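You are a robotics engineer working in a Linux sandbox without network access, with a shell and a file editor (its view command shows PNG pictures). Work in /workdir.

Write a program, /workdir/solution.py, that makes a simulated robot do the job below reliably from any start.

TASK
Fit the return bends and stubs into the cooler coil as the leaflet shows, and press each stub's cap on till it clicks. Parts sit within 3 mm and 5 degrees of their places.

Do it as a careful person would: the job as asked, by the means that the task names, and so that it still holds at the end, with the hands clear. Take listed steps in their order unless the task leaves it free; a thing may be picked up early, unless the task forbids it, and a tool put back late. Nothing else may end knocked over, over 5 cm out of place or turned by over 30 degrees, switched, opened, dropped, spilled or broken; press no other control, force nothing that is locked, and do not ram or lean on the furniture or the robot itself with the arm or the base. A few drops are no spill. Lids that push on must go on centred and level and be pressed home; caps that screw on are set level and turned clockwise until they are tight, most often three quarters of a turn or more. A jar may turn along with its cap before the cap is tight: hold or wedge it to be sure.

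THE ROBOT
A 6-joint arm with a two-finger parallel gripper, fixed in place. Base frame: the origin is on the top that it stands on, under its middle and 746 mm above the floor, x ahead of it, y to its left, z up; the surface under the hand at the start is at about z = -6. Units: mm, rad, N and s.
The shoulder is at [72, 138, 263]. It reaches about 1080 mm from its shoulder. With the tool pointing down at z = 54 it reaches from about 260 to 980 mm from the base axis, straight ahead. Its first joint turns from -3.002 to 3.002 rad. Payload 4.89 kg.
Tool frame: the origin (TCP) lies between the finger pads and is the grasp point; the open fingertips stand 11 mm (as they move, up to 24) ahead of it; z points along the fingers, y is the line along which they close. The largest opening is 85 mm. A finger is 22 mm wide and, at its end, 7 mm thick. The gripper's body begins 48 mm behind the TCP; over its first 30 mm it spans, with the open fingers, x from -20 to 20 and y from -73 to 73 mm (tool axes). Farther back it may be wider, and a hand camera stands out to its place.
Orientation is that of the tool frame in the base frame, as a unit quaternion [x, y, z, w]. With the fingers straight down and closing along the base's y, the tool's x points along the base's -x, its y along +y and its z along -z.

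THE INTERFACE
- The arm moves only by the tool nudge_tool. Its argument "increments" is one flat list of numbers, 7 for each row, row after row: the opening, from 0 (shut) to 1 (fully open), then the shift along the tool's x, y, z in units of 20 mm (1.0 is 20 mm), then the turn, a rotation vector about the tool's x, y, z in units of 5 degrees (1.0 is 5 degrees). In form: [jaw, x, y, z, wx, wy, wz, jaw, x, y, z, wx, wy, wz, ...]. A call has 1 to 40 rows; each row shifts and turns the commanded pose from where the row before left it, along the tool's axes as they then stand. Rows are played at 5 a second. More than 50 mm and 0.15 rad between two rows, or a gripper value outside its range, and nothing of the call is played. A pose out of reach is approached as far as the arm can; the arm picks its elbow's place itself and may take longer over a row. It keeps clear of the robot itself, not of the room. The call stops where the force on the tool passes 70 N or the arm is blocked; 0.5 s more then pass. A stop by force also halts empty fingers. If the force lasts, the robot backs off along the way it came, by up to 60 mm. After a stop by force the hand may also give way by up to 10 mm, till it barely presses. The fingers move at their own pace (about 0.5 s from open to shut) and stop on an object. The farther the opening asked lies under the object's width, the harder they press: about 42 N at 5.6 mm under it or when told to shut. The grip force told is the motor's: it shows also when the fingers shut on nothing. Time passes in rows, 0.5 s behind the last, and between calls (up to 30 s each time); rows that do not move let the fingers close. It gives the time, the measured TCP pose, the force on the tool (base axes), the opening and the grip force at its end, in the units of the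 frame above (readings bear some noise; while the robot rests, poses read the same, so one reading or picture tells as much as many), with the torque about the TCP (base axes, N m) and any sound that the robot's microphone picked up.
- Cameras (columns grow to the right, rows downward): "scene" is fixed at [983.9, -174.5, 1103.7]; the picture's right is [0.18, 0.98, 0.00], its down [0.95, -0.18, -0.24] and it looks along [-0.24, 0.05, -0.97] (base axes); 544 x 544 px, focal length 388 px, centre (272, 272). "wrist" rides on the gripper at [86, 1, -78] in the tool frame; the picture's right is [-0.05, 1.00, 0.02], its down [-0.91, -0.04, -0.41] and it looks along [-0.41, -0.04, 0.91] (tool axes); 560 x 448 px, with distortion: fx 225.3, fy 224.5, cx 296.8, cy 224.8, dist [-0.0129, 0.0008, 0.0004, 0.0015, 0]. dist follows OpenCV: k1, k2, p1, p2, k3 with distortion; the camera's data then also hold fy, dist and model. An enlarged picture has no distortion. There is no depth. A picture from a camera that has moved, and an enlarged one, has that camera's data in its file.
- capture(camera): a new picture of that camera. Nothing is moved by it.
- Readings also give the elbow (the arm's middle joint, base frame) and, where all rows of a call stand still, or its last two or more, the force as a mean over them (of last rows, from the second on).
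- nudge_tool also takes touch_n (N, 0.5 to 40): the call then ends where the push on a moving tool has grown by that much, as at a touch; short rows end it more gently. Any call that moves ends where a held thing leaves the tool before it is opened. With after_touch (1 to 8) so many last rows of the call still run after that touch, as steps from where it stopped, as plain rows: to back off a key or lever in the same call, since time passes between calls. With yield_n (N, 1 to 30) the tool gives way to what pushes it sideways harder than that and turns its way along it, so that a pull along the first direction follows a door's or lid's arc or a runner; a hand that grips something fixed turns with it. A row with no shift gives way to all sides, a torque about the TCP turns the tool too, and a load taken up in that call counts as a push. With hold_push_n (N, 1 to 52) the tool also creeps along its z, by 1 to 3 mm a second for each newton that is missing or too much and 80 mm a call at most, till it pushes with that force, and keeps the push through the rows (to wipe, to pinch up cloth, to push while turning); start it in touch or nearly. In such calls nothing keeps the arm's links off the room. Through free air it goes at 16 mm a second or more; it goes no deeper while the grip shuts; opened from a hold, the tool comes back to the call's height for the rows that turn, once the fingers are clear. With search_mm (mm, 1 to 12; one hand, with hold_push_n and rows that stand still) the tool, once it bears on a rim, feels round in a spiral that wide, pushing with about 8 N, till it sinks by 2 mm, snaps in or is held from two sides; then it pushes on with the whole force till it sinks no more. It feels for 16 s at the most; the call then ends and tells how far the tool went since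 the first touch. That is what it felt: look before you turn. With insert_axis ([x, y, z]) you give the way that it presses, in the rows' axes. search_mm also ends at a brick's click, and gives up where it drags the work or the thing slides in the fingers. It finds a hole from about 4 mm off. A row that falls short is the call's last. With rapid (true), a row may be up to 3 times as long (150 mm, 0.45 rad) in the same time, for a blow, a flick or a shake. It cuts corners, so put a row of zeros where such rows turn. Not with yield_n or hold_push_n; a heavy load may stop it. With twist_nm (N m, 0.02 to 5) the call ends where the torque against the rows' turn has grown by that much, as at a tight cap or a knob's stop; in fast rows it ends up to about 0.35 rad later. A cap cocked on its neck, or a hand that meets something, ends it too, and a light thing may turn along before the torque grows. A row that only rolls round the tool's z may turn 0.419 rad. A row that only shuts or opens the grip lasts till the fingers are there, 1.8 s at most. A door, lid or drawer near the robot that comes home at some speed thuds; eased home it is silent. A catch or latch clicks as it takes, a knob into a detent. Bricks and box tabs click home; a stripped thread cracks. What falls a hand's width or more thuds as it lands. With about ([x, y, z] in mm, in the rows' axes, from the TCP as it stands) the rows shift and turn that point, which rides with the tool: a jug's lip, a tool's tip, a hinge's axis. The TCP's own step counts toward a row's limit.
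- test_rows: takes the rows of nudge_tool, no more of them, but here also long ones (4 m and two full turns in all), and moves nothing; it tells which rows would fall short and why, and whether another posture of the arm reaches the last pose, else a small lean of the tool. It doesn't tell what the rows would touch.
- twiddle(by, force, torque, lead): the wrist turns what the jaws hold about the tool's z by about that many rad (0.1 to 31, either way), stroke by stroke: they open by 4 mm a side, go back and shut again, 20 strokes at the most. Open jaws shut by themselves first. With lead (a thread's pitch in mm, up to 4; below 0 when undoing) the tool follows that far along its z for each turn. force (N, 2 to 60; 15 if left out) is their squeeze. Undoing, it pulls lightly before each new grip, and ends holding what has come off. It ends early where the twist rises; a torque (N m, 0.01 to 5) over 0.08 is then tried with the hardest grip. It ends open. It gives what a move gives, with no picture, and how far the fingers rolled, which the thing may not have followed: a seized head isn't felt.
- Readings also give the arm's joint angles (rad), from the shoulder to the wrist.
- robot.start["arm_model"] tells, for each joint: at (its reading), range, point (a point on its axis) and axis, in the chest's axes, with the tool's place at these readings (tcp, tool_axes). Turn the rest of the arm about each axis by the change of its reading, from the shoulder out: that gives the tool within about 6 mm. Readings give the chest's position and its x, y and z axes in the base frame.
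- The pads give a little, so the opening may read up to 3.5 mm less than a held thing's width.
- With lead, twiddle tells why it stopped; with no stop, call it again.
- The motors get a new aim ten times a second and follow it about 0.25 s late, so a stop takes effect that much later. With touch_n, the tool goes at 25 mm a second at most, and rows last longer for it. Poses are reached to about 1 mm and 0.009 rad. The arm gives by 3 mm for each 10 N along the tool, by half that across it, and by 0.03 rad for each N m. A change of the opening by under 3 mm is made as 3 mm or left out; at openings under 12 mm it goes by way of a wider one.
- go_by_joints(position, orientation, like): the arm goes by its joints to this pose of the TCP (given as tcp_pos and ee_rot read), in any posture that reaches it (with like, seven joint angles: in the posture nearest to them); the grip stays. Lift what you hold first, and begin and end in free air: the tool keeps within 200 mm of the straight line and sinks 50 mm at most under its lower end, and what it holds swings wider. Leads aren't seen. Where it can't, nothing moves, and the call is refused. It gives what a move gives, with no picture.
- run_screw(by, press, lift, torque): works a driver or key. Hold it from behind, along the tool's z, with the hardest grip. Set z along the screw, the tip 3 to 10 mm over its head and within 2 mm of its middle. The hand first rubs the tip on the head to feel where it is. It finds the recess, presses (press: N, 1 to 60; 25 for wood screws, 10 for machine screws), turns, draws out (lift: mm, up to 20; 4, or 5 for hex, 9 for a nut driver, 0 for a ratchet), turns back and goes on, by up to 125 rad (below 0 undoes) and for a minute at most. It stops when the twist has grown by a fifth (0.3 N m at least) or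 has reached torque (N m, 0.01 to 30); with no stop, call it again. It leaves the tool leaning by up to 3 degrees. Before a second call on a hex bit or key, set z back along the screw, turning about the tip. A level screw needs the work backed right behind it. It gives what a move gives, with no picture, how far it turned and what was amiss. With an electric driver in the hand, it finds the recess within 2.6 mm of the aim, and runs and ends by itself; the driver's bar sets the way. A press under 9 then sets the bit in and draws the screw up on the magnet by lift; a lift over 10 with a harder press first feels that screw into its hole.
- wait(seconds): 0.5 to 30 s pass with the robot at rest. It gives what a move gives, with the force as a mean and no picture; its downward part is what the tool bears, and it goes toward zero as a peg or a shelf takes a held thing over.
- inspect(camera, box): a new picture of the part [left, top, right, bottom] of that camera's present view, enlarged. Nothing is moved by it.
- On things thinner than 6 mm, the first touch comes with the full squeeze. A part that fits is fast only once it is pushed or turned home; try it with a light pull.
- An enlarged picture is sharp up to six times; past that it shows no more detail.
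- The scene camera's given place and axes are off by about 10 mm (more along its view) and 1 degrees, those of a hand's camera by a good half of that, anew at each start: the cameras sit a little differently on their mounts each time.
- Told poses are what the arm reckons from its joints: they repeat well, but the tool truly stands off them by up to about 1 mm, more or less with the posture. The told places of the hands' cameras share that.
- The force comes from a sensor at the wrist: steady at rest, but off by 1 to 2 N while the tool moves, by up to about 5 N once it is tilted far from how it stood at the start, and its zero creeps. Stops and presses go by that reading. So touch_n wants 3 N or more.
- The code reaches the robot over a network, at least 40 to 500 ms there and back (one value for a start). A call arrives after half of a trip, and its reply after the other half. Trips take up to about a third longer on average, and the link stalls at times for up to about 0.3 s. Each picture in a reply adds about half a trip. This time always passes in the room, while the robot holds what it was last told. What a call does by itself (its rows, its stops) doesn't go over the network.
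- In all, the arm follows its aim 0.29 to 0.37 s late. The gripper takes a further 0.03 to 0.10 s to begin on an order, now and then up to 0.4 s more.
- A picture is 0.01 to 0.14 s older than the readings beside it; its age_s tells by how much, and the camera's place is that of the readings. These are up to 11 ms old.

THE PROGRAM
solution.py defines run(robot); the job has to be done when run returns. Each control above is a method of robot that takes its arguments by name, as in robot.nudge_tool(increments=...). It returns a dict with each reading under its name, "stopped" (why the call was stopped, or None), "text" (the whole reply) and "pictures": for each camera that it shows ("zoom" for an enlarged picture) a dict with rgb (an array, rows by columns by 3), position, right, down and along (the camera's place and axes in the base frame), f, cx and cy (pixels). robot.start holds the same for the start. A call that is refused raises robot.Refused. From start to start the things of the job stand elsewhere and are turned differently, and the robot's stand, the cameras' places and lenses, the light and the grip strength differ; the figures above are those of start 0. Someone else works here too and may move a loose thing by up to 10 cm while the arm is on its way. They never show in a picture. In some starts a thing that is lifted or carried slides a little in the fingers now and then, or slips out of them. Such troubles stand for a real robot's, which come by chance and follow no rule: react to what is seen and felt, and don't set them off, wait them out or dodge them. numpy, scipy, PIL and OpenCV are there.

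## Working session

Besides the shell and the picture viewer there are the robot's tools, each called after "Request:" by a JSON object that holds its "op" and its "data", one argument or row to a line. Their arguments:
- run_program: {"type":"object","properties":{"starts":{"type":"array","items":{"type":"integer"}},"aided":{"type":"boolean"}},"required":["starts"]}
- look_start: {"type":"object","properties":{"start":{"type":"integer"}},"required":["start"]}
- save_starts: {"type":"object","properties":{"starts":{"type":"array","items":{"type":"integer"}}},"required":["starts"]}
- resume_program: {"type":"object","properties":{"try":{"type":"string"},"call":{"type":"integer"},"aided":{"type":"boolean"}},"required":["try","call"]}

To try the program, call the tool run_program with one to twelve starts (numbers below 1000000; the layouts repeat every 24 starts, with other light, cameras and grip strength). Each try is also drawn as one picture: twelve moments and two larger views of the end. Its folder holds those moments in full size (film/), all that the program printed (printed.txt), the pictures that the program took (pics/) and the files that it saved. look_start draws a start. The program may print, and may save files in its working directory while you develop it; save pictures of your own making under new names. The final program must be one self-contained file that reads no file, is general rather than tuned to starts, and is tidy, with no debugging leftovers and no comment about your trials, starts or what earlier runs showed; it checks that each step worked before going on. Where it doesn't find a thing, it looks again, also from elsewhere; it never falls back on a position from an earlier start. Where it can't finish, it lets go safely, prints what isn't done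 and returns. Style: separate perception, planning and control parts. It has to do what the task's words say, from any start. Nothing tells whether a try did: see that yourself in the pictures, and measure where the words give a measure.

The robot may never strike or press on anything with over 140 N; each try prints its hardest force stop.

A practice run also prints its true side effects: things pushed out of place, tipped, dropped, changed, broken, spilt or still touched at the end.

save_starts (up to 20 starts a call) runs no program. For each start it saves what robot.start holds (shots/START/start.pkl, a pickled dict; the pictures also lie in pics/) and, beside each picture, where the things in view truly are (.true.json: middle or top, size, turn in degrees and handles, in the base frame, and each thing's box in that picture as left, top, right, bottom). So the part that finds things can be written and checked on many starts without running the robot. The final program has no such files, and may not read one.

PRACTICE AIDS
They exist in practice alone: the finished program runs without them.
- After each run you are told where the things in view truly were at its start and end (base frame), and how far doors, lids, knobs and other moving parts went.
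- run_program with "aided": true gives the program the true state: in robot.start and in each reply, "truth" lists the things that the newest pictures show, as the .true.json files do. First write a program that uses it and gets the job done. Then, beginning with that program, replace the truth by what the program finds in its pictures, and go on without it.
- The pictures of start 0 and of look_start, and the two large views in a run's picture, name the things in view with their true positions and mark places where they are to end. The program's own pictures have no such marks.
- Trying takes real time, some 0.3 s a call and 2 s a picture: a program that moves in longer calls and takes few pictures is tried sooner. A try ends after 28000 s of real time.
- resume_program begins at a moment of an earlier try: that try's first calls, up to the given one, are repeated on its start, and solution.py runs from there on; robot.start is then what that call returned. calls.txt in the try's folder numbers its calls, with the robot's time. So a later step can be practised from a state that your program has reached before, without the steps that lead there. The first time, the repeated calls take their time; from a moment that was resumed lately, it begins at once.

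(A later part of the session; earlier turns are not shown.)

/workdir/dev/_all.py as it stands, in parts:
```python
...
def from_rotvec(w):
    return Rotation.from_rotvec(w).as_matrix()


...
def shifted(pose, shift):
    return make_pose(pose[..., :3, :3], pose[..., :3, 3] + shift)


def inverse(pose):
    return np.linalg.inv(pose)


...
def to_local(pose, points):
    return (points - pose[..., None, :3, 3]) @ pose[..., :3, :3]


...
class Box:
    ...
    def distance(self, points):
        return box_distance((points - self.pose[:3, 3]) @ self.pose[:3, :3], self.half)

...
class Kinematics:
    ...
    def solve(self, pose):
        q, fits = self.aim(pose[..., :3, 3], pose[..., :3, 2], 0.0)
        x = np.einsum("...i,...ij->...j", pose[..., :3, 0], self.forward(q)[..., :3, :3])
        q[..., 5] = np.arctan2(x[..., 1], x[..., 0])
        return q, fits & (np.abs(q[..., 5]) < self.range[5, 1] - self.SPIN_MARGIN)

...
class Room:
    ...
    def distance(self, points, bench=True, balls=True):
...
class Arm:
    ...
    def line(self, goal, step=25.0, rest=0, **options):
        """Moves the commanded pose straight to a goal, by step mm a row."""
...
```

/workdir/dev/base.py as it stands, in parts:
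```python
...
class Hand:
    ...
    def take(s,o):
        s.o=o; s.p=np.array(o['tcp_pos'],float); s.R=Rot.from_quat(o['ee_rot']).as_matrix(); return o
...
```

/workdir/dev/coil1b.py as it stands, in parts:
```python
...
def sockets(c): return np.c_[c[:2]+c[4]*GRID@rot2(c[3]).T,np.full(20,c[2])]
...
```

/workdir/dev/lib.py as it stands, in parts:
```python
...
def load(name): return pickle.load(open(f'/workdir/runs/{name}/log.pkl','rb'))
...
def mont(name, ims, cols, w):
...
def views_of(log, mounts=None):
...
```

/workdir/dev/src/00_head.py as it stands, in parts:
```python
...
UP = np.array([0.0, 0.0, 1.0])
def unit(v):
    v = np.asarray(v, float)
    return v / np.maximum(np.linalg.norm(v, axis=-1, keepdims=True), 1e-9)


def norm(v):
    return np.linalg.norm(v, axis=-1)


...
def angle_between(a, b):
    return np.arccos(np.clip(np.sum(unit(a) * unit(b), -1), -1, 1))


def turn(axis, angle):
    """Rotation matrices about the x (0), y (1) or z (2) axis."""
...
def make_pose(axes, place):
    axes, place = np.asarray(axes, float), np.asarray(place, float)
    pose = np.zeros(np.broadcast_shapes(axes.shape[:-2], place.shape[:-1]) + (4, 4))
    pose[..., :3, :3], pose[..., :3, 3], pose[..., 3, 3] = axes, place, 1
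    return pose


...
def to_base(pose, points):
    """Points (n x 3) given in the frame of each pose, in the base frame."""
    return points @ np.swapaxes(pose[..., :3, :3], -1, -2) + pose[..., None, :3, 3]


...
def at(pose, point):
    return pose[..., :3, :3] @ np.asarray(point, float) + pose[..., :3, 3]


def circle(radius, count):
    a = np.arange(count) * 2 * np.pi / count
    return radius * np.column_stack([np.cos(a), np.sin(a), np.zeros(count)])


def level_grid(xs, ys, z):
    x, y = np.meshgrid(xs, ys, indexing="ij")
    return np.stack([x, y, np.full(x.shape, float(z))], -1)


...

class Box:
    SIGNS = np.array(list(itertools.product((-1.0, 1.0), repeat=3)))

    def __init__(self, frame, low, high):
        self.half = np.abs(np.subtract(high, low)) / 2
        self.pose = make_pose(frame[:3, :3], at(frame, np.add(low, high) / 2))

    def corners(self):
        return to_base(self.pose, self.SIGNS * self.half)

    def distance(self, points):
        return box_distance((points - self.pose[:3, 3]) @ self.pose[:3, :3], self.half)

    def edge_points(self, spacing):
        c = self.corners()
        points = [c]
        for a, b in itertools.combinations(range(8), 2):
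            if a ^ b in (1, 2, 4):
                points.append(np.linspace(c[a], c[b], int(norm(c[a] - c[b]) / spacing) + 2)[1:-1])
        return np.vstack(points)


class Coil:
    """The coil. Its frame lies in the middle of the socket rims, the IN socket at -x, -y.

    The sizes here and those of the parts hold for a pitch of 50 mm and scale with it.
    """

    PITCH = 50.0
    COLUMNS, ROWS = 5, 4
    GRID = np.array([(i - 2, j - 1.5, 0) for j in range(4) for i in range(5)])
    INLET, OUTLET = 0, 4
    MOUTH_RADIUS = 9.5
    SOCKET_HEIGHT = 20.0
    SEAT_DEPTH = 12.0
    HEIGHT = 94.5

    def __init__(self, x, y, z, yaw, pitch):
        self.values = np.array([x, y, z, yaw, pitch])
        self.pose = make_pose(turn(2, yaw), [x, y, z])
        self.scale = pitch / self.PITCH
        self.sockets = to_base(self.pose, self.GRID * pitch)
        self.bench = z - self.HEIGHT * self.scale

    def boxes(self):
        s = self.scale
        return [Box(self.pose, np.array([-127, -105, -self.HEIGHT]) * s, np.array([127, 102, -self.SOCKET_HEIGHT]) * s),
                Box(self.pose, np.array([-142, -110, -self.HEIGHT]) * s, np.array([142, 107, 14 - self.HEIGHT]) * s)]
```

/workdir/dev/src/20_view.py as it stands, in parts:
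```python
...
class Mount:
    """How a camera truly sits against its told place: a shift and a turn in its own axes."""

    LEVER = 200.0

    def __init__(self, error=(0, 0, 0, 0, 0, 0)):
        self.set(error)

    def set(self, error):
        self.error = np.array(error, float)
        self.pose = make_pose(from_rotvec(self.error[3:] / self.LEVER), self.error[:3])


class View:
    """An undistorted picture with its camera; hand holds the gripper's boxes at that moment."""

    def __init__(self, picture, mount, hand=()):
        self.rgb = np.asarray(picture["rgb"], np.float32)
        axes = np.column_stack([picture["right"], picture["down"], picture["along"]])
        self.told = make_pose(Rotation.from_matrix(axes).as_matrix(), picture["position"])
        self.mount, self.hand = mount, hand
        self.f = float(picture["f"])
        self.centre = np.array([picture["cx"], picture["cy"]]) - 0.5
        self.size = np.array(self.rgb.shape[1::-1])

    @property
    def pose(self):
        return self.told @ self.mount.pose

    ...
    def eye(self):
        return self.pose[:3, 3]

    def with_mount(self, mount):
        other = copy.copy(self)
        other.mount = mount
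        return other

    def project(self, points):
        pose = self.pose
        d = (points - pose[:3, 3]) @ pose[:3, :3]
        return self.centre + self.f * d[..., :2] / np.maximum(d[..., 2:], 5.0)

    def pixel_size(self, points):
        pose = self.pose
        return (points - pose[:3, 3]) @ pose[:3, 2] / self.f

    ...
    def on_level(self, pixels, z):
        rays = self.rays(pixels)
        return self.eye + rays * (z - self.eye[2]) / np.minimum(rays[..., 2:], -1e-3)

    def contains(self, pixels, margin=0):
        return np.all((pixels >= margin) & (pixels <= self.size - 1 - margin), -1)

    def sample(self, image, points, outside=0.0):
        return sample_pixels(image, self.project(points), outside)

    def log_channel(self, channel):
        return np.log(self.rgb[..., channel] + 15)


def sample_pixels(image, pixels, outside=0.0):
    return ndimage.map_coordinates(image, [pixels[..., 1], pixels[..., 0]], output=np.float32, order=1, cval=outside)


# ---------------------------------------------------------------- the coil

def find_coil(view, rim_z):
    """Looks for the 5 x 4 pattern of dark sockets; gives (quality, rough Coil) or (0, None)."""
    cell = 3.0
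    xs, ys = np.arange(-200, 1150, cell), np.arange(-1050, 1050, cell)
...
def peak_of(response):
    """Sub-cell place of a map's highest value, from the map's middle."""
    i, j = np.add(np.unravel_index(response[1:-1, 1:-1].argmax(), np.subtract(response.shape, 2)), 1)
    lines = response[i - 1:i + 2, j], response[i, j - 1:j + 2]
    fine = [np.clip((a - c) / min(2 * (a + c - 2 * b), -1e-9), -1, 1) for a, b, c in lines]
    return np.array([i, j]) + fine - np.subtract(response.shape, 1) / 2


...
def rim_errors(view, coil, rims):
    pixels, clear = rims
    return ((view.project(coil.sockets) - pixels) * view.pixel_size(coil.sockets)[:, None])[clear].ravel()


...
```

View /workdir/v/a.png

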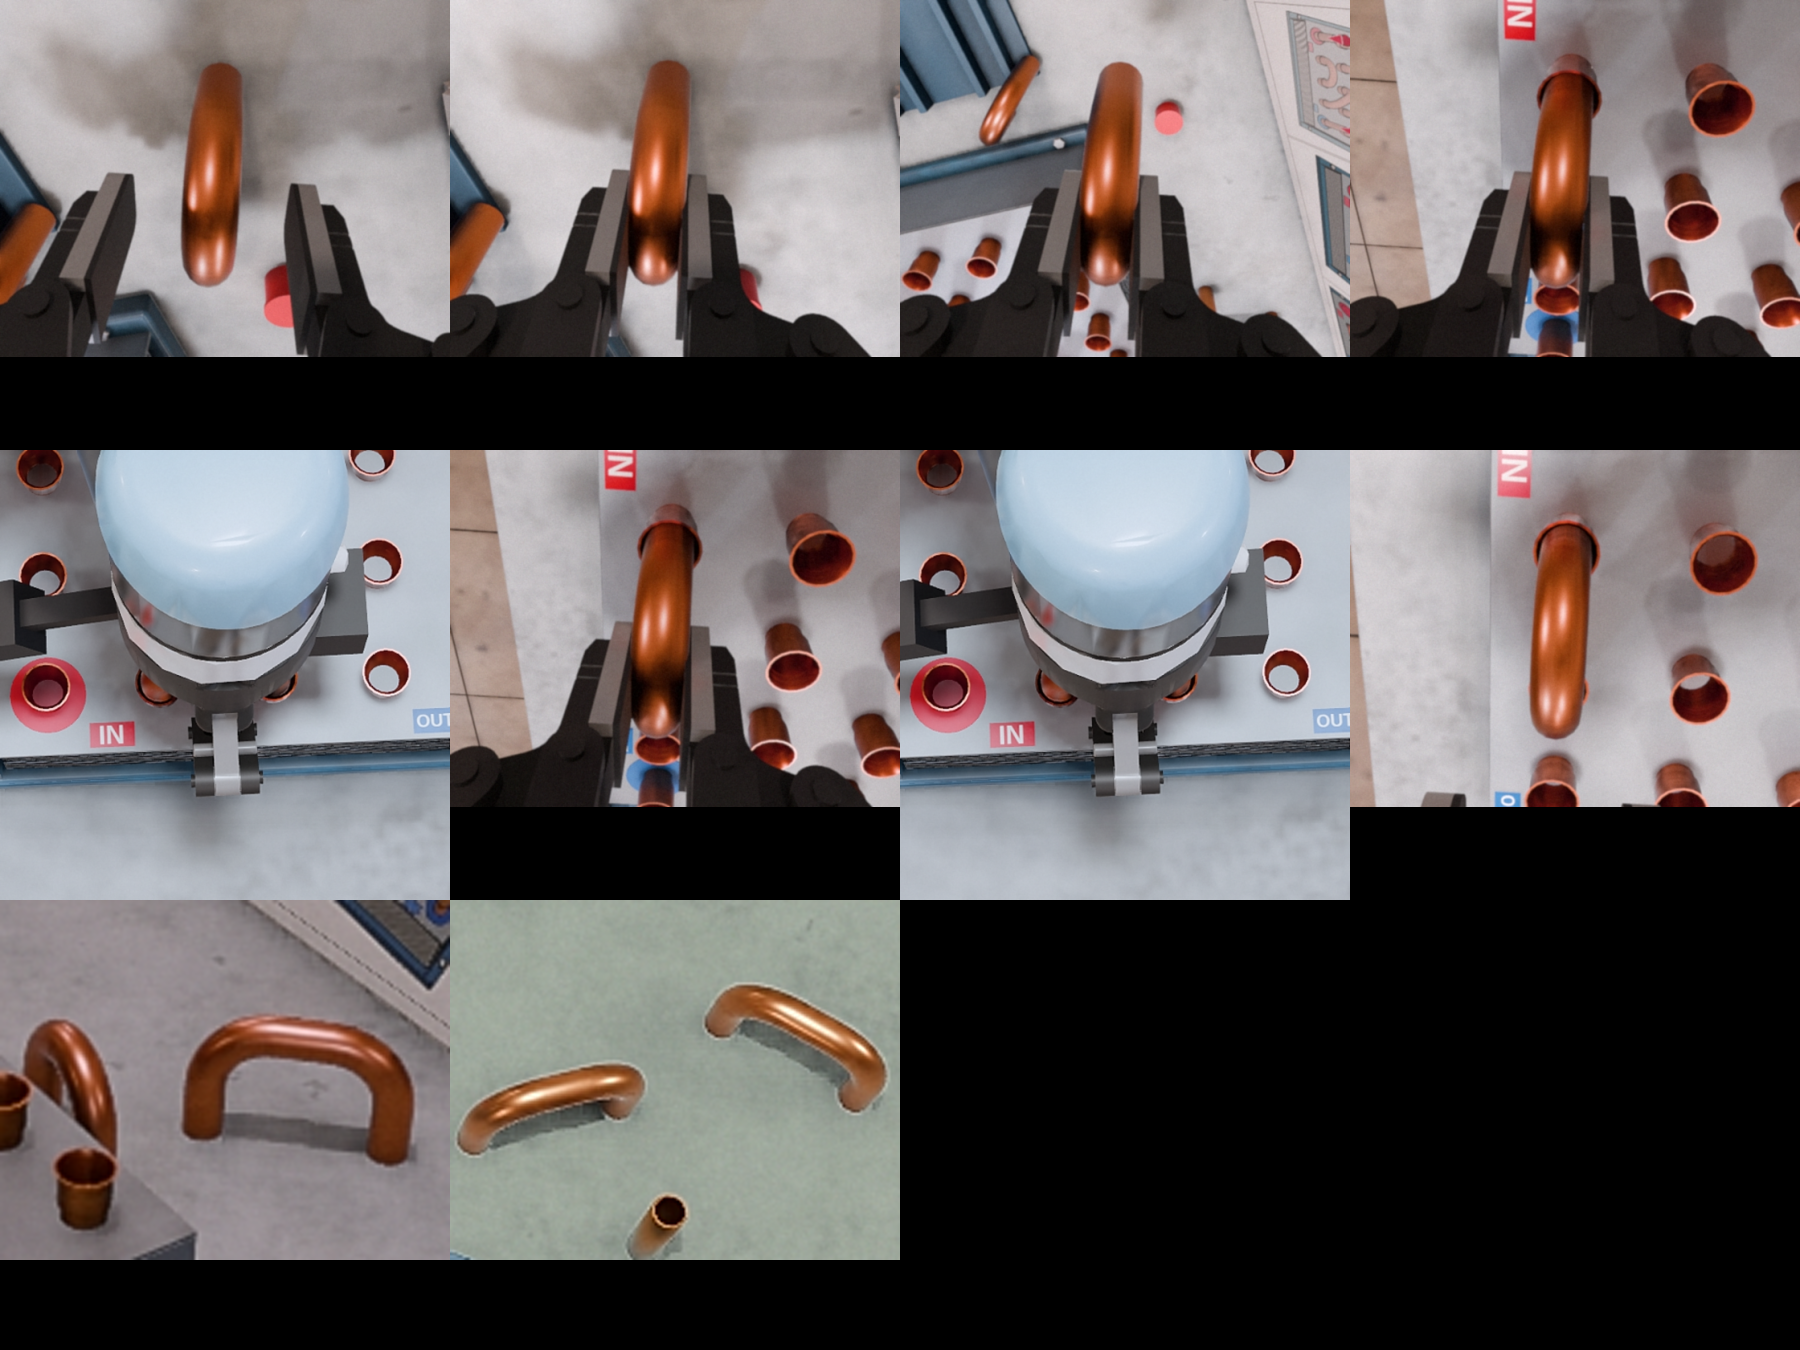

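```bash
cd /workdir && python3 - <<'E'
import re
p='dev/src/00_head.py'; s=open(p).read()
s=s.replace("HEIGHT = 94.5","HEIGHT = 95.3")
s=s.replace('''    def edge_points(self, spacing):''','''    def entry(self, eye, points, margin=0.0):
        """Where the lines of sight to the points enter the box, as a share of their length; inf for a miss."""
        axes = self.pose[:3, :3]
        origin, rays = (eye - self.pose[:3, 3]) @ axes, (points - eye) @ axes + 1e-9
        a, b = (-self.half - margin - origin) / rays, (self.half + margin - origin) / rays
        enter, leave = np.minimum(a, b).max(-1), np.maximum(a, b).min(-1)
        return np.where((enter < leave) & (leave > 0), enter, np.inf)

    def edge_points(self, spacing):''')
s=s.replace('''class Box:''','''def make_balls(middles, radius):
    middles = np.reshape(middles, (-1, 3))
    return np.column_stack([middles, np.full(len(middles), float(radius))])


def moved_balls(pose, balls):
    return np.column_stack([to_base(pose, balls[:, :3]), balls[:, 3]])


def joined(balls):
    return np.vstack([np.zeros((0, 4)), *balls])


class Box:''')
s=s.rstrip('\n')+'''

    def balls(self):
        return make_balls(self.sockets[:, None] - np.outer([8, 14], UP) * self.scale, 10.5 * self.scale)


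class Leaflet:
    """The leaflet's easel. Its frame lies mid-way along its foot; lengths are shares of its width."""

    LEAN, LENGTH, DEPTH = np.radians(30), 0.73, 0.47
    USUAL_WIDTH = 420.0
    PLAN_PITCH = 0.0583
    PLAN = np.array([0.2996, 0.1663, 0]) + Coil.GRID * PLAN_PITCH
    LONG_STUB_TOPS = np.array([[-0.177, 0.209, 0], [0.034, 0.182, 0]])

    def __init__(self, x, y, z, yaw, width):
        self.values = np.array([x, y, z, yaw, width])
        self.width = width
        self.pose = make_pose(turn(2, yaw), [x, y, z])
        self.sheet = self.pose @ make_pose(turn(0, np.pi / 2 - self.LEAN), [0, 0, 0])
        self.plan = self.on_sheet(self.PLAN)

    def on_sheet(self, points):
        return to_base(self.sheet, points * self.width)

    def board(self):
        w = self.width
        return Box(self.sheet, (-w / 2, 0, -6), (w / 2, self.LENGTH * w, 0))

    def boxes(self):
        """The board, its foot plate, and the room that its struts take."""
        w = self.width
        struts = [Box(self.pose, (-0.42 * w, height * np.tan(self.LEAN) * w, 0), (0.42 * w, self.DEPTH * w, height * w))
                  for height in (0.25, 0.5)]
        return [self.board(), Box(self.pose, (-w / 2, 0, 0), (w / 2, self.DEPTH * w, 8)), *struts]


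class Shape:
    """A kind of part: a round body along a centre line. Its frame lies under its middle, z up."""

    def __init__(self, name, colour, count, radius, height, span=0.0, corner=0.0):
        self.name, self.colour, self.count = name, colour, count
        self.radius, self.height, self.span = radius, height, span
        self.is_cap = colour != "copper"
        self.middle = height / 2 * UP
        knots = np.outer([0, height], UP)
        if span:
            a = np.linspace(0, np.pi / 2, 40)
            arc = [span / 2 - corner, 0, height - radius - corner] + corner * np.column_stack([np.cos(a), 0 * a, np.sin(a)])
            half = np.vstack([[span / 2, 0, 0], arc])
            knots = np.vstack([half * [-1, 1, 1], half[::-1]])
        run = np.concatenate([[0], np.cumsum(norm(np.diff(knots, axis=0)))])
        along = np.linspace(0, run[-1], 2 * int(run[-1] / 5) + 1)
        self.line = np.column_stack([np.interp(along, run, k) for k in knots.T])
        self.tangents = unit(np.gradient(self.line, axis=0))
        inner = np.minimum(along, run[-1] - along) > 0.6 * radius
        self.balls = make_balls(self.line[inner], radius)
        self.ends = self.line[[0, -1]]
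        ring = circle(radius, 24)
        across = np.cross([0, 1, 0], self.tangents)
        self.skin = self.line[:, None] + across[:, None] * ring[:, :1] + ring * [0, 1, 0]


class Kit:
    """The parts that go into a coil of some scale."""

    def __init__(self, scale):
        tube, corner = 8.0 * scale, 25.0 * scale
        self.long_bend = Shape("long bend", "copper", 3, tube, 55 * scale, Coil.PITCH * np.sqrt(2) * scale, corner)
        self.short_bend = Shape("short bend", "copper", 6, tube, 55 * scale, Coil.PITCH * scale, corner)
        self.long_stub = Shape("long stub", "copper", 1, tube, 90 * scale)
        self.short_stub = Shape("short stub", "copper", 1, tube, 60 * scale)
        self.red_cap = Shape("red cap", "red", 1, 10.8 * scale, 16 * scale)
        self.blue_cap = Shape("blue cap", "blue", 1, 10.8 * scale, 16 * scale)
        self.shapes = [self.long_bend, self.short_bend, self.long_stub, self.short_stub, self.red_cap, self.blue_cap]


class Part:
    """A part at a pose; match is the share of its outline that the pictures confirm."""

    def __init__(self, shape, pose, match=1.0):
        self.shape, self.pose, self.match = shape, pose, match

    @property
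    def middle(self):
        return at(self.pose, self.shape.middle)

    @property
    def tilt(self):
        return angle_between(self.pose[:3, 2], UP)

    def balls(self):
        return moved_balls(self.pose, self.shape.balls)

    def offset_from(self, other):
        """The farthest that its centre line lies from another part's, whichever way round."""
        a, b = to_base(self.pose, self.shape.line), to_base(other.pose, self.shape.line)
        return min(norm(a - b).max(), norm(a - b[::-1]).max())


'''
open(p,'w').write(s)

p='dev/src/20_view.py'; s=open(p).read()
s=s.replace('''    """How a camera truly sits against its told place: a shift and a turn in its own axes."""''','''    """How a camera truly sits against its told place (a shift and a turn in its own axes), and its colour cast."""''')
s=s.replace('''        self.set(error)

''','''        self.set(error)
        self.cast = np.zeros(3, np.float32)

''',1)
s=s.replace('''        return np.log(self.rgb[..., channel] + 15)
''','''        return np.log(self.rgb[..., channel] + 15)

    def log_colours(self):
        return np.log(cv2.GaussianBlur(self.rgb, (0, 0), 0.8) + 10)

    def tint(self, colour):
        """How strongly each pixel has a colour: 0 for grey, over TINTED for things of that colour."""
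        key = colour, self.mount.cast.tobytes()
        if key not in self.tints:
            self.tints[key] = (self.log_colours() - self.mount.cast) @ np.array(self.COLOURS[colour], np.float32)
        return self.tints[key]
''')
s=s.replace('''    def __init__(self, picture, mount, hand=()):
''','''    COLOURS = {"copper": (0.8, -0.6, -0.2), "red": (1.0, -1.5, 0.5), "blue": (-0.7, -0.3, 1.0)}
    TINTED = 0.26

    def __init__(self, picture, mount, hand=()):
''')
s=s.replace('''        self.size = np.array(self.rgb.shape[1::-1])
''','''        self.size = np.array(self.rgb.shape[1::-1])
        self.tints = {}
''')
s=s.rstrip('\n')+'''


def fit_mount(view, seen, coil):
    """The mount error that brings a coil as seen in a view onto the true one."""
    pixels = view.project(seen.sockets)

    def errors(x):
        return np.concatenate([rim_errors(view.with_mount(Mount(x)), coil, (pixels, slice(None))),
                               x * np.repeat([0.05, 0.2], 3)])

    return least_squares(errors, view.mount.error).x


def colour_cast(view, coil):
    """The camera's colour cast, from the grey plate between the sockets."""
    grid = coil.sockets.reshape(Coil.ROWS, Coil.COLUMNS, 3) - Coil.SOCKET_HEIGHT * UP
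    colours = view.log_colours()
    samples = np.stack([view.sample(colours[..., k], (grid[1:, 1:] + grid[:-1, :-1]) / 2) for k in range(3)], -1)
    return np.median(samples - samples[..., 1:2], (0, 1))


# ---------------------------------------------------------------- the leaflet

NEIGHBOURS = np.array([pair for pair in itertools.combinations(range(len(Coil.GRID)), 2)
                       if norm(np.subtract(*Coil.GRID[list(pair)])) < 1.5 and not {Coil.INLET, Coil.OUTLET} & set(pair)])


def find_discs(view, colour, middle, reach):
    """Pixels of the clearest spots of a colour that have the size of the plan's IN and OUT marks."""
    cell = 2.0
    span = np.arange(-reach, reach, cell)
    plane = middle + level_grid(span, span, 0)
    flat = np.maximum(view.sample(view.tint(colour), plane), 0)
    spot = cv2.GaussianBlur(flat, (0, 0), 5 / cell) - cv2.GaussianBlur(flat, (0, 0), 11 / cell)
    peaks = np.argwhere(((spot == ndimage.maximum_filter(spot, 7)) & (spot > 0.06))[1:-1, 1:-1]) + 1
    peaks = sorted(peaks, key=lambda p: -spot[tuple(p)])[:25]
    return [view.project(plane[i, j] + [*peak_of(spot[i - 1:i + 2, j - 1:j + 2]) * cell, 0]) for i, j in peaks]


def leaflet_from_marks(view, marks, bench):
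    """The easel that has its plan's IN and OUT marks at two pixels."""
    width = Leaflet.USUAL_WIDTH
    for _ in range(2):
        inlet, outlet = view.on_level(marks, bench + Leaflet.PLAN[0, 1] * width * np.cos(Leaflet.LEAN))
        width = norm(outlet - inlet) / ((Coil.COLUMNS - 1) * Leaflet.PLAN_PITCH)
        if abs(width / Leaflet.USUAL_WIDTH - 1) > 0.18:
            return None
    yaw = np.arctan2(*(outlet - inlet)[1::-1])
    x, y, _ = inlet - Leaflet(0, 0, 0, yaw, width).plan[Coil.INLET]
    return Leaflet(x, y, bench, yaw, width)


def read_links(view, leaflet):
    """The pairs of sockets that the plan from above joins, and how clearly (up to 1) it shows them."""
    if not view.contains(view.project(leaflet.plan), 3).all():
        return (), 0.0
    lines = np.linspace(*leaflet.plan[NEIGHBOURS.T], 9)[2:-2]
    drawn = view.sample(view.tint("copper"), lines).min(0)
    order = np.argsort(-drawn)
    count = len(Coil.GRID) // 2 - 1
    links = NEIGHBOURS[np.sort(order[:count])]
    faintest, stray = drawn[order[count - 1:count + 1]]
    if len(np.unique(links)) < 2 * count or faintest < 0.12:
        return (), 0.0
    return tuple(map(tuple, links.tolist())), min(1 - stray / faintest, 1.0)


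def find_leaflet(view, middle, reach):
    """Looks for the leaflet's plan round a point of the bench; gives (Leaflet, links) or None."""
    best, best_clearness = None, 0.4
    for marks in itertools.product(*(find_discs(view, colour, middle + 29 * UP, reach) for colour in ("red", "blue"))):
        leaflet = leaflet_from_marks(view, marks, middle[2])
        links, clearness = read_links(view, leaflet) if leaflet else ((), 0.0)
        if clearness > best_clearness:
            best, best_clearness = (leaflet, links), clearness
    return best


def refine_leaflet(views, leaflet, links):
    """Fits the easel so that the plan's drawn bends lie in the middle of their strokes."""
    offsets = np.linspace(-0.33, 0.33, 21)[:, None, None, None] * Leaflet.PLAN_PITCH
    a, b = Leaflet.PLAN[np.transpose(links)]
    strokes, across = np.linspace(a, b, 9)[1:-1], np.cross(UP, unit(b - a))

    def easel(x):
        return Leaflet(x[0], x[1], leaflet.values[2], x[2], x[3])

    for _ in range(2):
        sights = []
        for view in views:
            ink = np.clip(view.sample(view.tint("copper"), leaflet.on_sheet(strokes + offsets * across)) - 0.08, 1e-4, 0.15)
            shift = (ink[..., None] * offsets).sum(0) / ink.sum(0)[..., None]
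            points = leaflet.on_sheet(strokes + shift * across)
            sights.append((points, unit(np.cross(points - view.eye, (b - a) @ leaflet.sheet[:3, :3].T))))

        def errors(x):
            model = easel(x).on_sheet(strokes)
            return np.concatenate([((model - points) * normals).sum(-1).ravel() for points, normals in sights])

        leaflet = easel(least_squares(errors, leaflet.values[[0, 1, 3, 4]], loss="soft_l1", f_scale=0.3, x_scale="jac").x)
    return leaflet


def long_stub_at_inlet(views, leaflet):
    """Whether the picture of the finished coil has the red cap, not the blue one, at the long stub's height."""
    inlet, outlet = leaflet.on_sheet(Leaflet.LONG_STUB_TOPS)[:, None]
    return sum(v.sample(v.tint("red"), inlet)[0] - v.sample(v.tint("blue"), outlet)[0] - View.TINTED for v in views) > 0


'''
open(p,'w').write(s)
E
cat > /tmp/a.py <<'E'
import sys,time; sys.path.insert(0,'/workdir/dev')
from lib import *
cal=pickle.load(open('dev/cal.pkl','rb'))
for s in cal:
    c=cal[s]; log=load(f'008_start{s}'); M={'wrist':Mount(c['err']),'scene':Mount()}; V=views_of(log,M); ids=c['ids']; coil=Coil(*c['coil'])
    M['wrist'].cast=colour_cast(V[ids[-15]],coil)
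    sv=V[ids[-16]]; q,seen=find_coil(sv,88.); M['scene'].set(fit_mount(sv,seen,coil)); M['scene'].cast=colour_cast(sv,coil)
    L=[t for t in c['things'] if t['name']=='coil leaflet'][0]; W=L['size'][0]
    F=make_pose(turn(2,np.radians(L['yaw'])),[*L['centre'][:2],L['foot_top_z'][0]])
    T=Leaflet(*at(F,(0,-.237*W,0)),np.radians(L['yaw']),W)
    er=lambda l: round(float(norm(l.board().corners()-T.board().corners()).max()),1)
    out=[]; good=[]; t=time.time()
    for i in ids[-15:]:
        r=find_leaflet(V[i],at(coil.pose,(100,280,coil.bench-coil.values[2])),330)
        if r:
            out.append((V[i].cam[0],er(r[0]),er(refine_leaflet([V[i]],*r))))
            if V[i].cam=='wrist': good.append((V[i],r))
    l=refine_leaflet([g[0] for g in good],*good[0][1])
    a,b=l.on_sheet(Leaflet.LONG_STUB_TOPS)[:,None]
    print(s,out,er(l),len({g[1][1] for g in good}),np.mean([[v.sample(v.tint('red'),a)[0],v.sample(v.tint('blue'),b)[0]] for v,_ in good],0),round(time.time()-t,1),round(coil.bench-L['foot_top_z'][0],1))
print(good[0][1][1])
E
python3 /tmp/a.py
```

```text
0 [('w', 2.2, 2.0), ('w', 2.0, 2.0), ('w', 2.1, 2.0), ('w', 1.7, 1.4), ('s', 8.4, 8.9)] 2.2 1 [0.05 0.38] 0.5 0.4
1 [('w', 1.7, 1.7), ('w', 1.9, 1.7), ('w', 1.5, 1.4), ('w', 2.0, 1.5), ('s', 11.4, 12.1)] 1.4 1 [0.12 0.83] 0.5 -0.2
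2 [('w', 1.6, 0.7), ('w', 0.9, 0.6), ('w', 0.7, 0.6), ('s', 5.6, 7.6)] 0.6 1 [0.09 1.  ] 0.5 -0.2
3 [('w', 2.0, 2.0), ('w', 1.8, 2.7), ('w', 2.2, 1.8), ('s', 11.9, 12.4)] 2.5 1 [0.24 0.94] 0.5 0.6
4 [('w', 3.6, 2.3), ('w', 3.5, 2.1), ('w', 2.9, 1.9), ('s', 13.6, 12.5)] 2.5 1 [0.29 0.77] 0.5 -0.3
5 [('w', 2.5, 2.4), ('w', 2.7, 2.7), ('w', 2.4, 2.2), ('w', 3.2, 2.7), ('s', 9.8, 8.8)] 2.4 1 [0.14 1.01] 0.5 0.0
6 [('w', 1.8, 2.2), ('w', 1.2, 1.7), ('w', 2.7, 1.9), ('w', 1.9, 2.2), ('w', 1.8, 1.9), ('w', 2.7, 2.1), ('s', 10.0, 9.5)] 2.2 1 [0.16 0.95] 0.6 0.2
9 [('w', 2.1, 2.4), ('w', 3.0, 2.8), ('s', 9.9, 9.8)] 3.3 1 [0.1  0.42] 0.5 -0.9
10 [('w', 1.2, 1.0), ('w', 1.1, 1.1), ('w', 1.3, 1.2), ('s', 8.4, 7.9)] 1.3 1 [0.19 0.65] 0.4 0.9
11 [('w', 1.6, 0.8), ('w', 0.7, 0.8), ('w', 1.4, 0.9), ('w', 1.4, 1.2), ('w', 1.1, 0.9), ('s', 7.7, 9.1)] 1.0 1 [0.1  0.65] 0.5 -0.2
((1, 2), (3, 7), (5, 10), (6, 12), (8, 13), (9, 14), (11, 15), (16, 17), (18, 19))
```

```bash
cd /workdir && python3 - <<'E'
p='dev/src/20_view.py'; s=open(p).read()
i=s.index('def refine_leaflet'); j=s.index('def long_stub_at_inlet')
s=s[:i]+s[j:]
open(p,'w').write(s)
E
cat > dev/src/30_parts.py <<'E'
# ---------------------------------------------------------------- the parts

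class Clutter:
    """What spoils the sight of a part: boxes that hide it, and balls and boards that may look like it."""

    def __init__(self, boxes=(), balls=(), boards=()):
        self.boxes, self.balls, self.boards = list(boxes), joined(balls), list(boards)

    def with_balls(self, balls):
        return Clutter(self.boxes, [self.balls, *balls], self.boards)

    def shows(self, view, points):
        seen = view.contains(view.project(points), 3)
        for box in (*self.boxes, *view.hand):
            seen &= box.entry(view.eye, points, 0.5) > 1
        return seen

    def confuses(self, view, points):
        confused = in_line_with(view.eye, points, self.balls)
        for board in self.boards:
            confused |= np.isfinite(board.entry(view.eye, points, 2.0))
        return confused


def in_line_with(eye, points, balls):
    """Whether the line of sight through each point meets one of the balls."""
    to_balls = balls[:, :3] - eye
    along = unit(points - eye) @ to_balls.T
    return ((along > 0) & (np.sum(to_balls ** 2, 1) - along ** 2 < balls[:, 3] ** 2)).any(-1)


def outline(part, eye):
    """Points on a part's outline as seen from an eye, with their outward normals."""
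    shape = part.shape
    local_eye = to_local(part.pose, eye[None])[0]
    to_eye = local_eye - shape.line
    to_eye -= shape.tangents * np.sum(to_eye * shape.tangents, 1, keepdims=True)
    grazed = norm(to_eye) > 1.5 * shape.radius
    lean = shape.radius / norm(to_eye[grazed])[:, None]
    side = np.cross(shape.tangents, unit(to_eye))[grazed] * np.sqrt(1 - lean ** 2)
    normals = [unit(to_eye[grazed]) * lean + sign * side for sign in (1, -1)]
    points = [shape.line[grazed] + shape.radius * n for n in normals]
    spokes = circle(1.0, 32)
    for end, outward in zip(shape.ends, (-shape.tangents[0], shape.tangents[-1])):
        rim = end + shape.radius * spokes
        sight = local_eye - rim
        on_outline = np.sum(spokes * sight, 1) * (sight @ outward) < 0
        n = unit(np.cross(np.cross(outward, spokes), sight))
        points.append(rim[on_outline])
        normals.append((n * np.sign(np.sum(n * (spokes + outward), 1, keepdims=True)))[on_outline])
    points, normals = np.vstack(points), np.vstack(normals)
    free = ~in_line_with(local_eye, points + 1.5 * normals, shape.balls[2:-2] if shape.span else shape.balls[:0])
    return to_base(part.pose, points[free]), normals[free] @ part.pose[:3, :3].T


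def find_edges(view, part, clutter, reach):
    """Outline points in clear sight, their normals, and how far out the edge lies (nan where none does)."""
    points, normals = outline(part, view.eye)
    beside = points + 1.5 * normals
    clear = clutter.shows(view, beside) & ~clutter.confuses(view, beside)
    points, normals = points[clear], normals[clear]
    if not clear.any():
        return points, normals, np.zeros(0)
    pixel = max(float(np.median(view.pixel_size(points))), 0.2)
    step = pixel / 2
    flank = int(max(2 * pixel, 1.2) / step)
    count = int(max(reach, 1.5 * pixel) / step) + 1
    offsets = np.arange(-count - flank, count + flank + 1) * step
    pixels = view.project(points[:, None] + normals[:, None] * offsets[:, None])
    tint = sample_pixels(view.tint(part.shape.colour), pixels)
    inside, outside = tint[:, :-2 * flank], tint[:, 2 * flank:]
    colours = np.stack([sample_pixels(view.rgb[..., k], pixels, np.nan) for k in range(3)], -1)
    slope = np.nan_to_num(norm(ndimage.gaussian_filter1d(colours, 1.3, axis=1, order=1)))[:, flank:-flank]
    strength = slope * np.clip((inside - outside - 0.05) / 0.08, 0, 1) * np.clip(inside / View.TINTED * 4 - 2.5, 0, 1)
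    if not part.shape.is_cap:
        strength *= np.clip(4 - 2.5 * outside / View.TINTED, 0, 1)
    best = strength[:, 1:-1].argmax(1) + 1
    a, b, c = (strength[np.arange(len(best)), best + k] for k in (-1, 0, 1))
    found = (b > 0.6) & (b >= np.maximum(a, c))
    return points, normals, np.where(found, (best - count + (a - c) / np.minimum(2 * (a + c - 2 * b), -1e-6)) * step, np.nan)


def outline_match(views, part, clutter):
    """For each view, how many outline points lie on an edge, and how many are in clear sight."""
    counts = []
    for view in views:
        offsets = find_edges(view, part, clutter, 2.0)[2]
        counts.append((np.sum(np.abs(offsets) < 1.0 + 0.4 * view.pixel_size(part.middle)), len(offsets)))
    return np.reshape(counts, (-1, 2)).T


def fit_part(views, part, clutter, reaches=(6, 4, 2.5, 1.5, 1.5), shift=8.0, tilt=0.3):
    """Moves a part's outline onto the edges; shift and tilt tell how far off its pose may be, in its own axes."""
    views = [view for view in views if view.contains(view.project(part.middle), -40)]
    centring = make_pose(np.eye(3), part.shape.middle)
    start = part.pose @ centring
    prior = np.diag(1 / np.concatenate([shift * np.ones(3), tilt * np.ones(3)]) ** 2)
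    change = np.zeros(6)
    for reach in reaches if views else ():
        points, normals, offsets = map(np.concatenate, zip(*(find_edges(v, part, clutter, reach) for v in views)))
        found = np.isfinite(offsets)
        slopes = np.hstack([normals @ start[:3, :3], np.cross(points - part.middle, normals) @ start[:3, :3]])[found]
        step = np.zeros(6)
        for spread in (reach, reach / 2, reach / 4, reach / 4):
            weighted = slopes.T / (1 + ((offsets[found] - slopes @ step) / spread) ** 2)
            step = np.linalg.solve(weighted @ slopes + prior, weighted @ offsets[found] - prior @ change)
        change += step
        part = Part(part.shape, start @ make_pose(from_rotvec(change[3:]), change[:3]) @ inverse(centring))
    hits, seen = outline_match(views, part, clutter)
    return Part(part.shape, part.pose, hits.sum() / (seen.sum() + 6))


class Stencil:
    """The patches of one colour in a view, for trying many poses quickly."""

    COARSE = 4

    def __init__(self, view, colour, clutter, level):
        self.view = view
        rows, columns = np.indices(view.rgb.shape[:2])
        pixels = np.stack([columns, rows], -1)
        ahead = view.eye + view.rays(pixels[::self.COARSE, ::self.COARSE] + (self.COARSE - 1) / 2)
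        self.free_run = np.min([box.entry(view.eye, ahead, 1.0) for box in (*clutter.boxes, *view.hand)], 0)
        pixel = np.clip(view.pixel_size(view.on_level(view.size / 2, level)), 0.3, 2.5)
        kernel = cv2.getStructuringElement(cv2.MORPH_ELLIPSE, (2 * int(2 / pixel + 0.7) + 1,) * 2)
        mask = cv2.morphologyEx((view.tint(colour) > View.TINTED).astype(np.uint8), cv2.MORPH_CLOSE, kernel)
        self.depth = cv2.distanceTransform(mask, cv2.DIST_L2, 5) - cv2.distanceTransform(1 - mask, cv2.DIST_L2, 5)
        confused = ndimage.binary_dilation(clutter.confuses(view, ahead))
        self.doubtful = confused[rows // self.COARSE, columns // self.COARSE] & (mask > 0)
        ridge = (self.depth > ndimage.maximum_filter(self.depth, 3) - 0.7) & (np.abs(self.depth * pixel - 12) < 9)
        self.ridge = pixels[ridge & ~self.doubtful]

    def fill(self, points, radius):
        """How well balls at the points lie within the patches (1 at best), and whether the view tells."""
        pixels = self.view.project(points)
        columns, rows = np.moveaxis(np.clip(pixels + 0.5, 0, self.view.size - 1).astype(int), -1, 0)
        tells = self.view.contains(pixels) & ~self.doubtful[rows, columns]
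        tells &= norm(points - self.view.eye) < self.free_run[rows // self.COARSE, columns // self.COARSE]
        return np.clip(self.depth[rows, columns] * self.view.pixel_size(points) / radius, -1, 1) * tells, tells


def mean_fill(stencils, points, radius):
    fill, tells = np.sum([s.fill(points, radius) for s in stencils], 0).mean(-1)
    return fill / np.maximum(tells + 0.2, 1.5)


def rest_poses(shape):
    """The ways in which a part may stand, lean or lie on a level top at z = 0."""
    rolls = (0, 45, 90) if shape.span else (0, 90)
    for roll in np.radians(rolls):
        axes = turn(0, roll)
        turns = (36 if roll else 18) if shape.span else (18 if roll else 1)
        yield make_pose(turn(2, np.arange(turns) * np.pi / 18) @ axes, -(shape.skin @ axes[2]).min() * UP)


def thinned(points, cell):
    return points[np.unique(np.round(points / cell), axis=0, return_index=True)[1]]


def guess_parts(stencils, shape, level, within):
    """Rough poses at which a kind of part would fill the coloured patches of all views."""
    probes = shape.balls[np.linspace(0, len(shape.balls) - 1, min(11, len(shape.balls))).astype(int), :3]
    guesses = []
    for rests in rest_poses(shape):
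        anchors = at(rests, shape.line[len(shape.line) // 2])
        spots = np.vstack([s.view.on_level(s.ridge, level + anchors[0, 2]) for s in stencils])
        spots = thinned(spots[within(spots)], 4.0)
        spots = spots[mean_fill(stencils, spots[:, None], shape.radius) > 0.25]
        poses = shifted(rests, spots[:, None] - anchors).reshape(-1, 4, 4)
        fills = mean_fill(stencils, to_base(poses, probes), shape.radius)
        middles = at(poses, shape.middle)
        while len(fills) and fills.max() > 0.3:
            best = fills.argmax()
            guesses.append(Part(shape, poses[best], fills[best]))
            fills[norm(middles - middles[best]) < 16] = 0
    return guesses


def explained(views, part, others, clutter):
    """The share of a part's looks that other parts account for."""
    balls = joined(other.balls() for other in others)
    points = part.balls()[:, :3]
    seen = np.concatenate([in_line_with(v.eye, points, balls)[clutter.shows(v, points)] for v in views])
    return seen.mean() if len(seen) else 1.0


def find_parts(views, shapes, clutter, level, within):
    """The parts that rest at about a level, where within() holds, and that two views or more confirm."""
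    stencils = {colour: [Stencil(v, colour, clutter, level) for v in views] for colour in {s.colour for s in shapes}}
    guesses = [part for shape in shapes for part in guess_parts(stencils[shape.colour], shape, level + 2, within)]
    fitted = []
    for guess in sorted(guesses, key=lambda g: -g.match * len(g.shape.line) ** 0.3)[:90]:
        if explained(views, guess, [part for part in fitted if part.match > 0.93], clutter) > 0.9:
            continue
        part = fit_part(views, guess, clutter, tilt=0.02 if guess.shape.is_cap else 0.3)
        hits, seen = outline_match(views, part, clutter)
        foot = to_base(part.pose, part.shape.skin)[..., 2].min() - level
        if part.match > 0.45 and -5 < foot < 24 and np.sum(hits > 0.4 * seen + 4) >= 2:
            fitted.append(part)
    parts = []
    for part in sorted(fitted, key=lambda p: -p.match * len(p.shape.line) ** 0.15):
        if explained(views, part, parts, clutter) < 0.55:
            parts.append(part)
    return parts


E
cat > dev/t_parts.py <<'E'
import sys,time; sys.path.insert(0,'/workdir/dev')
from lib import *
cal=pickle.load(open('dev/cal.pkl','rb'))
NAMES={'long return bend':'long bend','short return bend':'short bend','long copper stub':'long stub','short copper stub':'short stub','red stub cap':'red cap','blue stub cap':'blue cap'}
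def setup(s):
    c=cal[s]; log=load(f'008_start{s}'); M={'wrist':Mount(c['err']),'scene':Mount()}; V=views_of(log,M); ids=c['ids']; coil=Coil(*c['coil'])
    M['wrist'].cast=colour_cast(V[ids[-15]],coil)
    leaf=find_leaflet(V[ids[-9]],at(coil.pose,(100,280,coil.bench-coil.values[2])),330)[0]
    return c,[V[i] for i in ids[-15:-1]],coil,leaf,Clutter(coil.boxes()+leaf.boxes(),[coil.balls()],[leaf.board()])
if __name__=='__main__':
  out={}
  for s in [int(a) for a in sys.argv[1:]] or cal:
    c,vs,coil,leaf,cl=setup(s); kit=Kit(coil.scale); t=time.time()
    area=Box(coil.pose,(-620,-260,-200),(620,450,200))
    parts=find_parts(vs[:6],kit.shapes,cl,coil.bench,lambda p:area.distance(p)<0)
    msg=[]; used=set(); E=[]
    for th in c['things']:
        if th['name'] not in NAMES: continue
        m=[p for p in parts if p.shape.name==NAMES[th['name']] and norm(p.middle-th['centre'])<8]
        if not m: msg.append(('MISS',NAMES[th['name']],to_local(coil.pose,np.array([th['centre']]))[0].round().tolist())); continue
        p=m[0]; used.add(id(p)); E.append([*(p.middle-th['centre']),np.degrees(p.tilt)-th['tilt'],p.match])
    for p in parts:
        if id(p) not in used: msg.append(('GHOST',p.shape.name,to_local(coil.pose,p.middle[None])[0].round().tolist(),round(float(p.match),2)))
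    E=np.array(E); print(s,round(time.time()-t,1),'mean',E.mean(0),'max',np.abs(E).max(0)[:4],'minmatch',E[:,4].min().round(2),msg)
    out[s]=[(p.shape.name,p.pose) for p in parts if id(p) in used]
  pickle.dump(out,open('/tmp/parts.pkl','wb'))
E
python3 dev/t_parts.py
```

```text
0 3.7 mean [ 0.57  0.05 -0.62  1.47  0.91] max [1.28 1.11 2.07 4.69] minmatch 0.84 [('MISS', 'long stub', [351.0, 2.0, -47.0])]
1 3.5 mean [ 0.58  0.18 -0.97 12.56  0.78] max [ 1.8   1.24  3.94 90.11] minmatch 0.46 [('MISS', 'short bend', [-149.0, 192.0, -68.0]), ('MISS', 'short bend', [-222.0, 274.0, -68.0]), ('MISS', 'short bend', [-467.0, 40.0, -68.0]), ('MISS', 'long stub', [378.0, -7.0, -45.0])]
2 3.8 mean [-0.09 -0.64 -0.44  1.06  0.84] max [0.84 1.21 1.63 2.04] minmatch 0.51 [('MISS', 'short bend', [-253.0, 212.0, -68.0]), ('MISS', 'short bend', [-281.0, 21.0, -63.0]), ('MISS', 'short stub', [187.0, 124.0, -65.0]), ('MISS', 'long stub', [327.0, -54.0, -45.0]), ('GHOST', 'short stub', [-268.0, 19.0, -69.0], 0.63)]
3 4.5 mean [ 0.47 -0.02 -0.6   9.51  0.87] max [ 1.26  1.16  1.55 89.82] minmatch 0.77 [('MISS', 'short bend', [-278.0, -63.0, -60.0]), ('MISS', 'long stub', [364.0, -0.0, -43.0]), ('GHOST', 'blue cap', [183.0, -57.0, -82.0], 0.52)]
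4 3.9 mean [ 0.21 -1.02 -2.25  1.59  0.82] max [1.73 3.02 3.54 4.8 ] minmatch 0.56 [('MISS', 'long bend', [458.0, -92.0, -65.0]), ('MISS', 'short stub', [406.0, 43.0, -62.0]), ('MISS', 'long stub', [340.0, -25.0, -43.0]), ('MISS', 'blue cap', [116.0, 257.0, -83.0]), ('GHOST', 'short bend', [463.0, -99.0, -67.0], 0.65), ('GHOST', 'short stub', [437.0, -72.0, -66.0], 0.67)]
5 3.7 mean [ 0.38  0.78 -0.97  0.79  0.93] max [0.87 1.34 2.17 1.72] minmatch 0.74 [('MISS', 'long bend', [260.0, -83.0, -60.0]), ('MISS', 'long stub', [354.0, -11.0, -43.0])]
6 3.7 mean [ 0.09  0.14 -0.57  0.91  0.85] max [1.12 1.59 2.33 3.24] minmatch 0.48 [('MISS', 'short stub', [328.0, -3.0, -55.0]), ('MISS', 'long stub', [264.0, -33.0, -41.0]), ('MISS', 'blue cap', [287.0, 169.0, -81.0]), ('GHOST', 'blue cap', [-157.0, -69.0, -86.0], 0.48), ('GHOST', 'blue cap', [221.0, 135.0, -83.0], 0.48)]
9 3.6 mean [ 0.01 -0.2  -1.    2.41  0.79] max [2.57 0.8  3.33 6.15] minmatch 0.63 [('MISS', 'long bend', [180.0, -85.0, -64.0]), ('MISS', 'short bend', [-116.0, 174.0, -67.0]), ('MISS', 'short bend', [-179.0, 191.0, -67.0]), ('MISS', 'long bend', [318.0, 213.0, -67.0]), ('MISS', 'short bend', [-188.0, -126.0, -62.0]), ('MISS', 'short bend', [-447.0, -11.0, -67.0]), ('MISS', 'long stub', [365.0, -37.0, -45.0]), ('GHOST', 'short stub', [-97.0, 172.0, -68.0], 0.85), ('GHOST', 'short bend', [317.0, 211.0, -54.0], 0.74), ('GHOST', 'short bend', [171.0, -88.0, -64.0], 0.56), ('GHOST', 'short stub', [-181.0, 167.0, -65.0], 0.56)]
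10 3.7 mean [0.18 0.34 0.37 1.51 0.89] max [0.74 1.04 1.33 3.57] minmatch 0.77 [('MISS', 'long bend', [211.0, 56.0, -64.0]), ('MISS', 'short bend', [-250.0, 108.0, -61.0]), ('MISS', 'long stub', [405.0, -27.0, -43.0]), ('MISS', 'blue cap', [-54.0, 189.0, -82.0]), ('GHOST', 'short stub', [227.0, 82.0, -60.0], 0.63), ('GHOST', 'short stub', [-254.0, 128.0, -61.0], 0.62)]
11 3.8 mean [-0.45 -0.25 -0.89  0.81  0.83] max [2.17 1.34 2.64 4.66] minmatch 0.66 [('MISS', 'long bend', [-280.0, -21.0, -60.0]), ('MISS', 'short bend', [287.0, -80.0, -60.0]), ('MISS', 'long stub', [-239.0, 11.0, -43.0]), ('GHOST', 'blue cap', [-192.0, -101.0, -87.0], 0.45)]
```

```bash
cd /workdir && cat >> dev/lib.py <<'E'
def overlay(v, parts, cl, half=60, size=300, reach=3, mask=True):
    p=parts[0]; c=v.project(p.middle); h=half/v.pixel_size(p.middle); k=size/(2*h)
    A=np.array([[k,0,size/2-k*c[0]],[0,k,size/2-k*c[1]]])
    im=cv2.warpAffine(np.clip(v.rgb,0,255).astype(np.uint8),A,(size,size),flags=cv2.INTER_CUBIC)
    t=cv2.warpAffine(v.tint(p.shape.colour),A,(size,size)); m=np.dstack([np.clip(t*400,0,255),(t>View.TINTED)*120,np.clip(t*400,0,255)])
    for p in parts:
        P,N,O=find_edges(v,p,cl,reach)
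        for a,n,o in zip(P,N,O):
            q=A@[*v.project(a),1]; cv2.circle(im,(int(q[0]*8),int(q[1]*8)),8,(0,255,0) if np.isfinite(o) else (255,0,255),-1,cv2.LINE_AA,3)
            if np.isfinite(o):
                r=A@[*v.project(a+o*n),1]; cv2.line(im,(int(q[0]*8),int(q[1]*8)),(int(r[0]*8),int(r[1]*8)),(255,255,0),1,cv2.LINE_AA,3)
    return [im,m] if mask else [im]
E
cat > /tmp/a.py <<'E'
import sys,time; sys.path.insert(0,'/workdir/dev')
from t_parts import *
ims=[]
for s,name,k in ((0,'long copper stub',0),(9,'short return bend',0),(9,'long return bend',1),(1,'short return bend',1),(10,'blue stub cap',0),(2,'short copper stub',0),(4,'long return bend',0),(6,'blue stub cap',0)):
    c,vs,coil,leaf,cl=setup(s); kit=Kit(coil.scale)
    th=[t for t in c['things'] if t['name']==name][k]; sh=[x for x in kit.shapes if x.name==NAMES[name]][0]; print(th,coil.scale)
    p=Part(sh,make_pose(turn(2,np.radians(th.get('yaw') or 0)),[*th['centre'][:2],th['foot_top_z'][0]]))
    ok=[v for v in vs if cl.shows(v,p.middle[None])[0]]
    ims+=overlay(ok[0],[p],cl)+overlay(ok[1],[p],cl)[:1]
mont('a',ims,6,300)
E
python3 /tmp/a.py
```

```text
{'name': 'long copper stub', 'centre': [915.0, 216.0, 45.0], 'size': [16.0, 16.0, 92.0], 'yaw': -154.0, 'tilt': 0, 'foot_top_z': [-1.0, 91.0]} 1.019016253169594
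{'name': 'short return bend', 'centre': [390.0, -216.0, 27.0], 'size': [65.0, 16.0, 54.0], 'yaw': -2.0, 'tilt': 0, 'foot_top_z': [0.0, 54.0]} 0.9910876615205823
{'name': 'long return bend', 'centre': [823.0, -166.0, 27.0], 'size': [86.0, 16.0, 54.0], 'yaw': -6.0, 'tilt': 0, 'foot_top_z': [0.0, 54.0]} 0.9910876615205823
{'name': 'short return bend', 'centre': [459.0, -209.0, 28.0], 'size': [67.0, 16.0, 56.0], 'yaw': -159.0, 'tilt': 0, 'foot_top_z': [0.0, 56.0]} 1.0139766620331956
{'name': 'blue stub cap', 'centre': [524.0, -252.0, 0.0], 'size': [20.0, 20.0, 15.0], 'yaw': -121.0, 'tilt': 0, 'foot_top_z': [-8.0, 7.0]} 0.9319757527394533
{'name': 'short copper stub', 'centre': [747.0, -65.0, 22.0], 'size': [16.0, 16.0, 60.0], 'yaw': 137.0, 'tilt': 0, 'foot_top_z': [-8.0, 51.0]} 0.9945412266186904
{'name': 'long return bend', 'centre': [437.0, -140.0, 24.0], 'size': [83.0, 15.0, 53.0], 'yaw': 59.0, 'tilt': 0, 'foot_top_z': [-2.0, 51.0]} 0.955184087609168
{'name': 'blue stub cap', 'centre': [734.0, 345.0, 0.0], 'size': [20.0, 20.0, 15.0], 'yaw': 126.0, 'tilt': 0, 'foot_top_z': [-8.0, 7.0]} 0.9296747830774436
```

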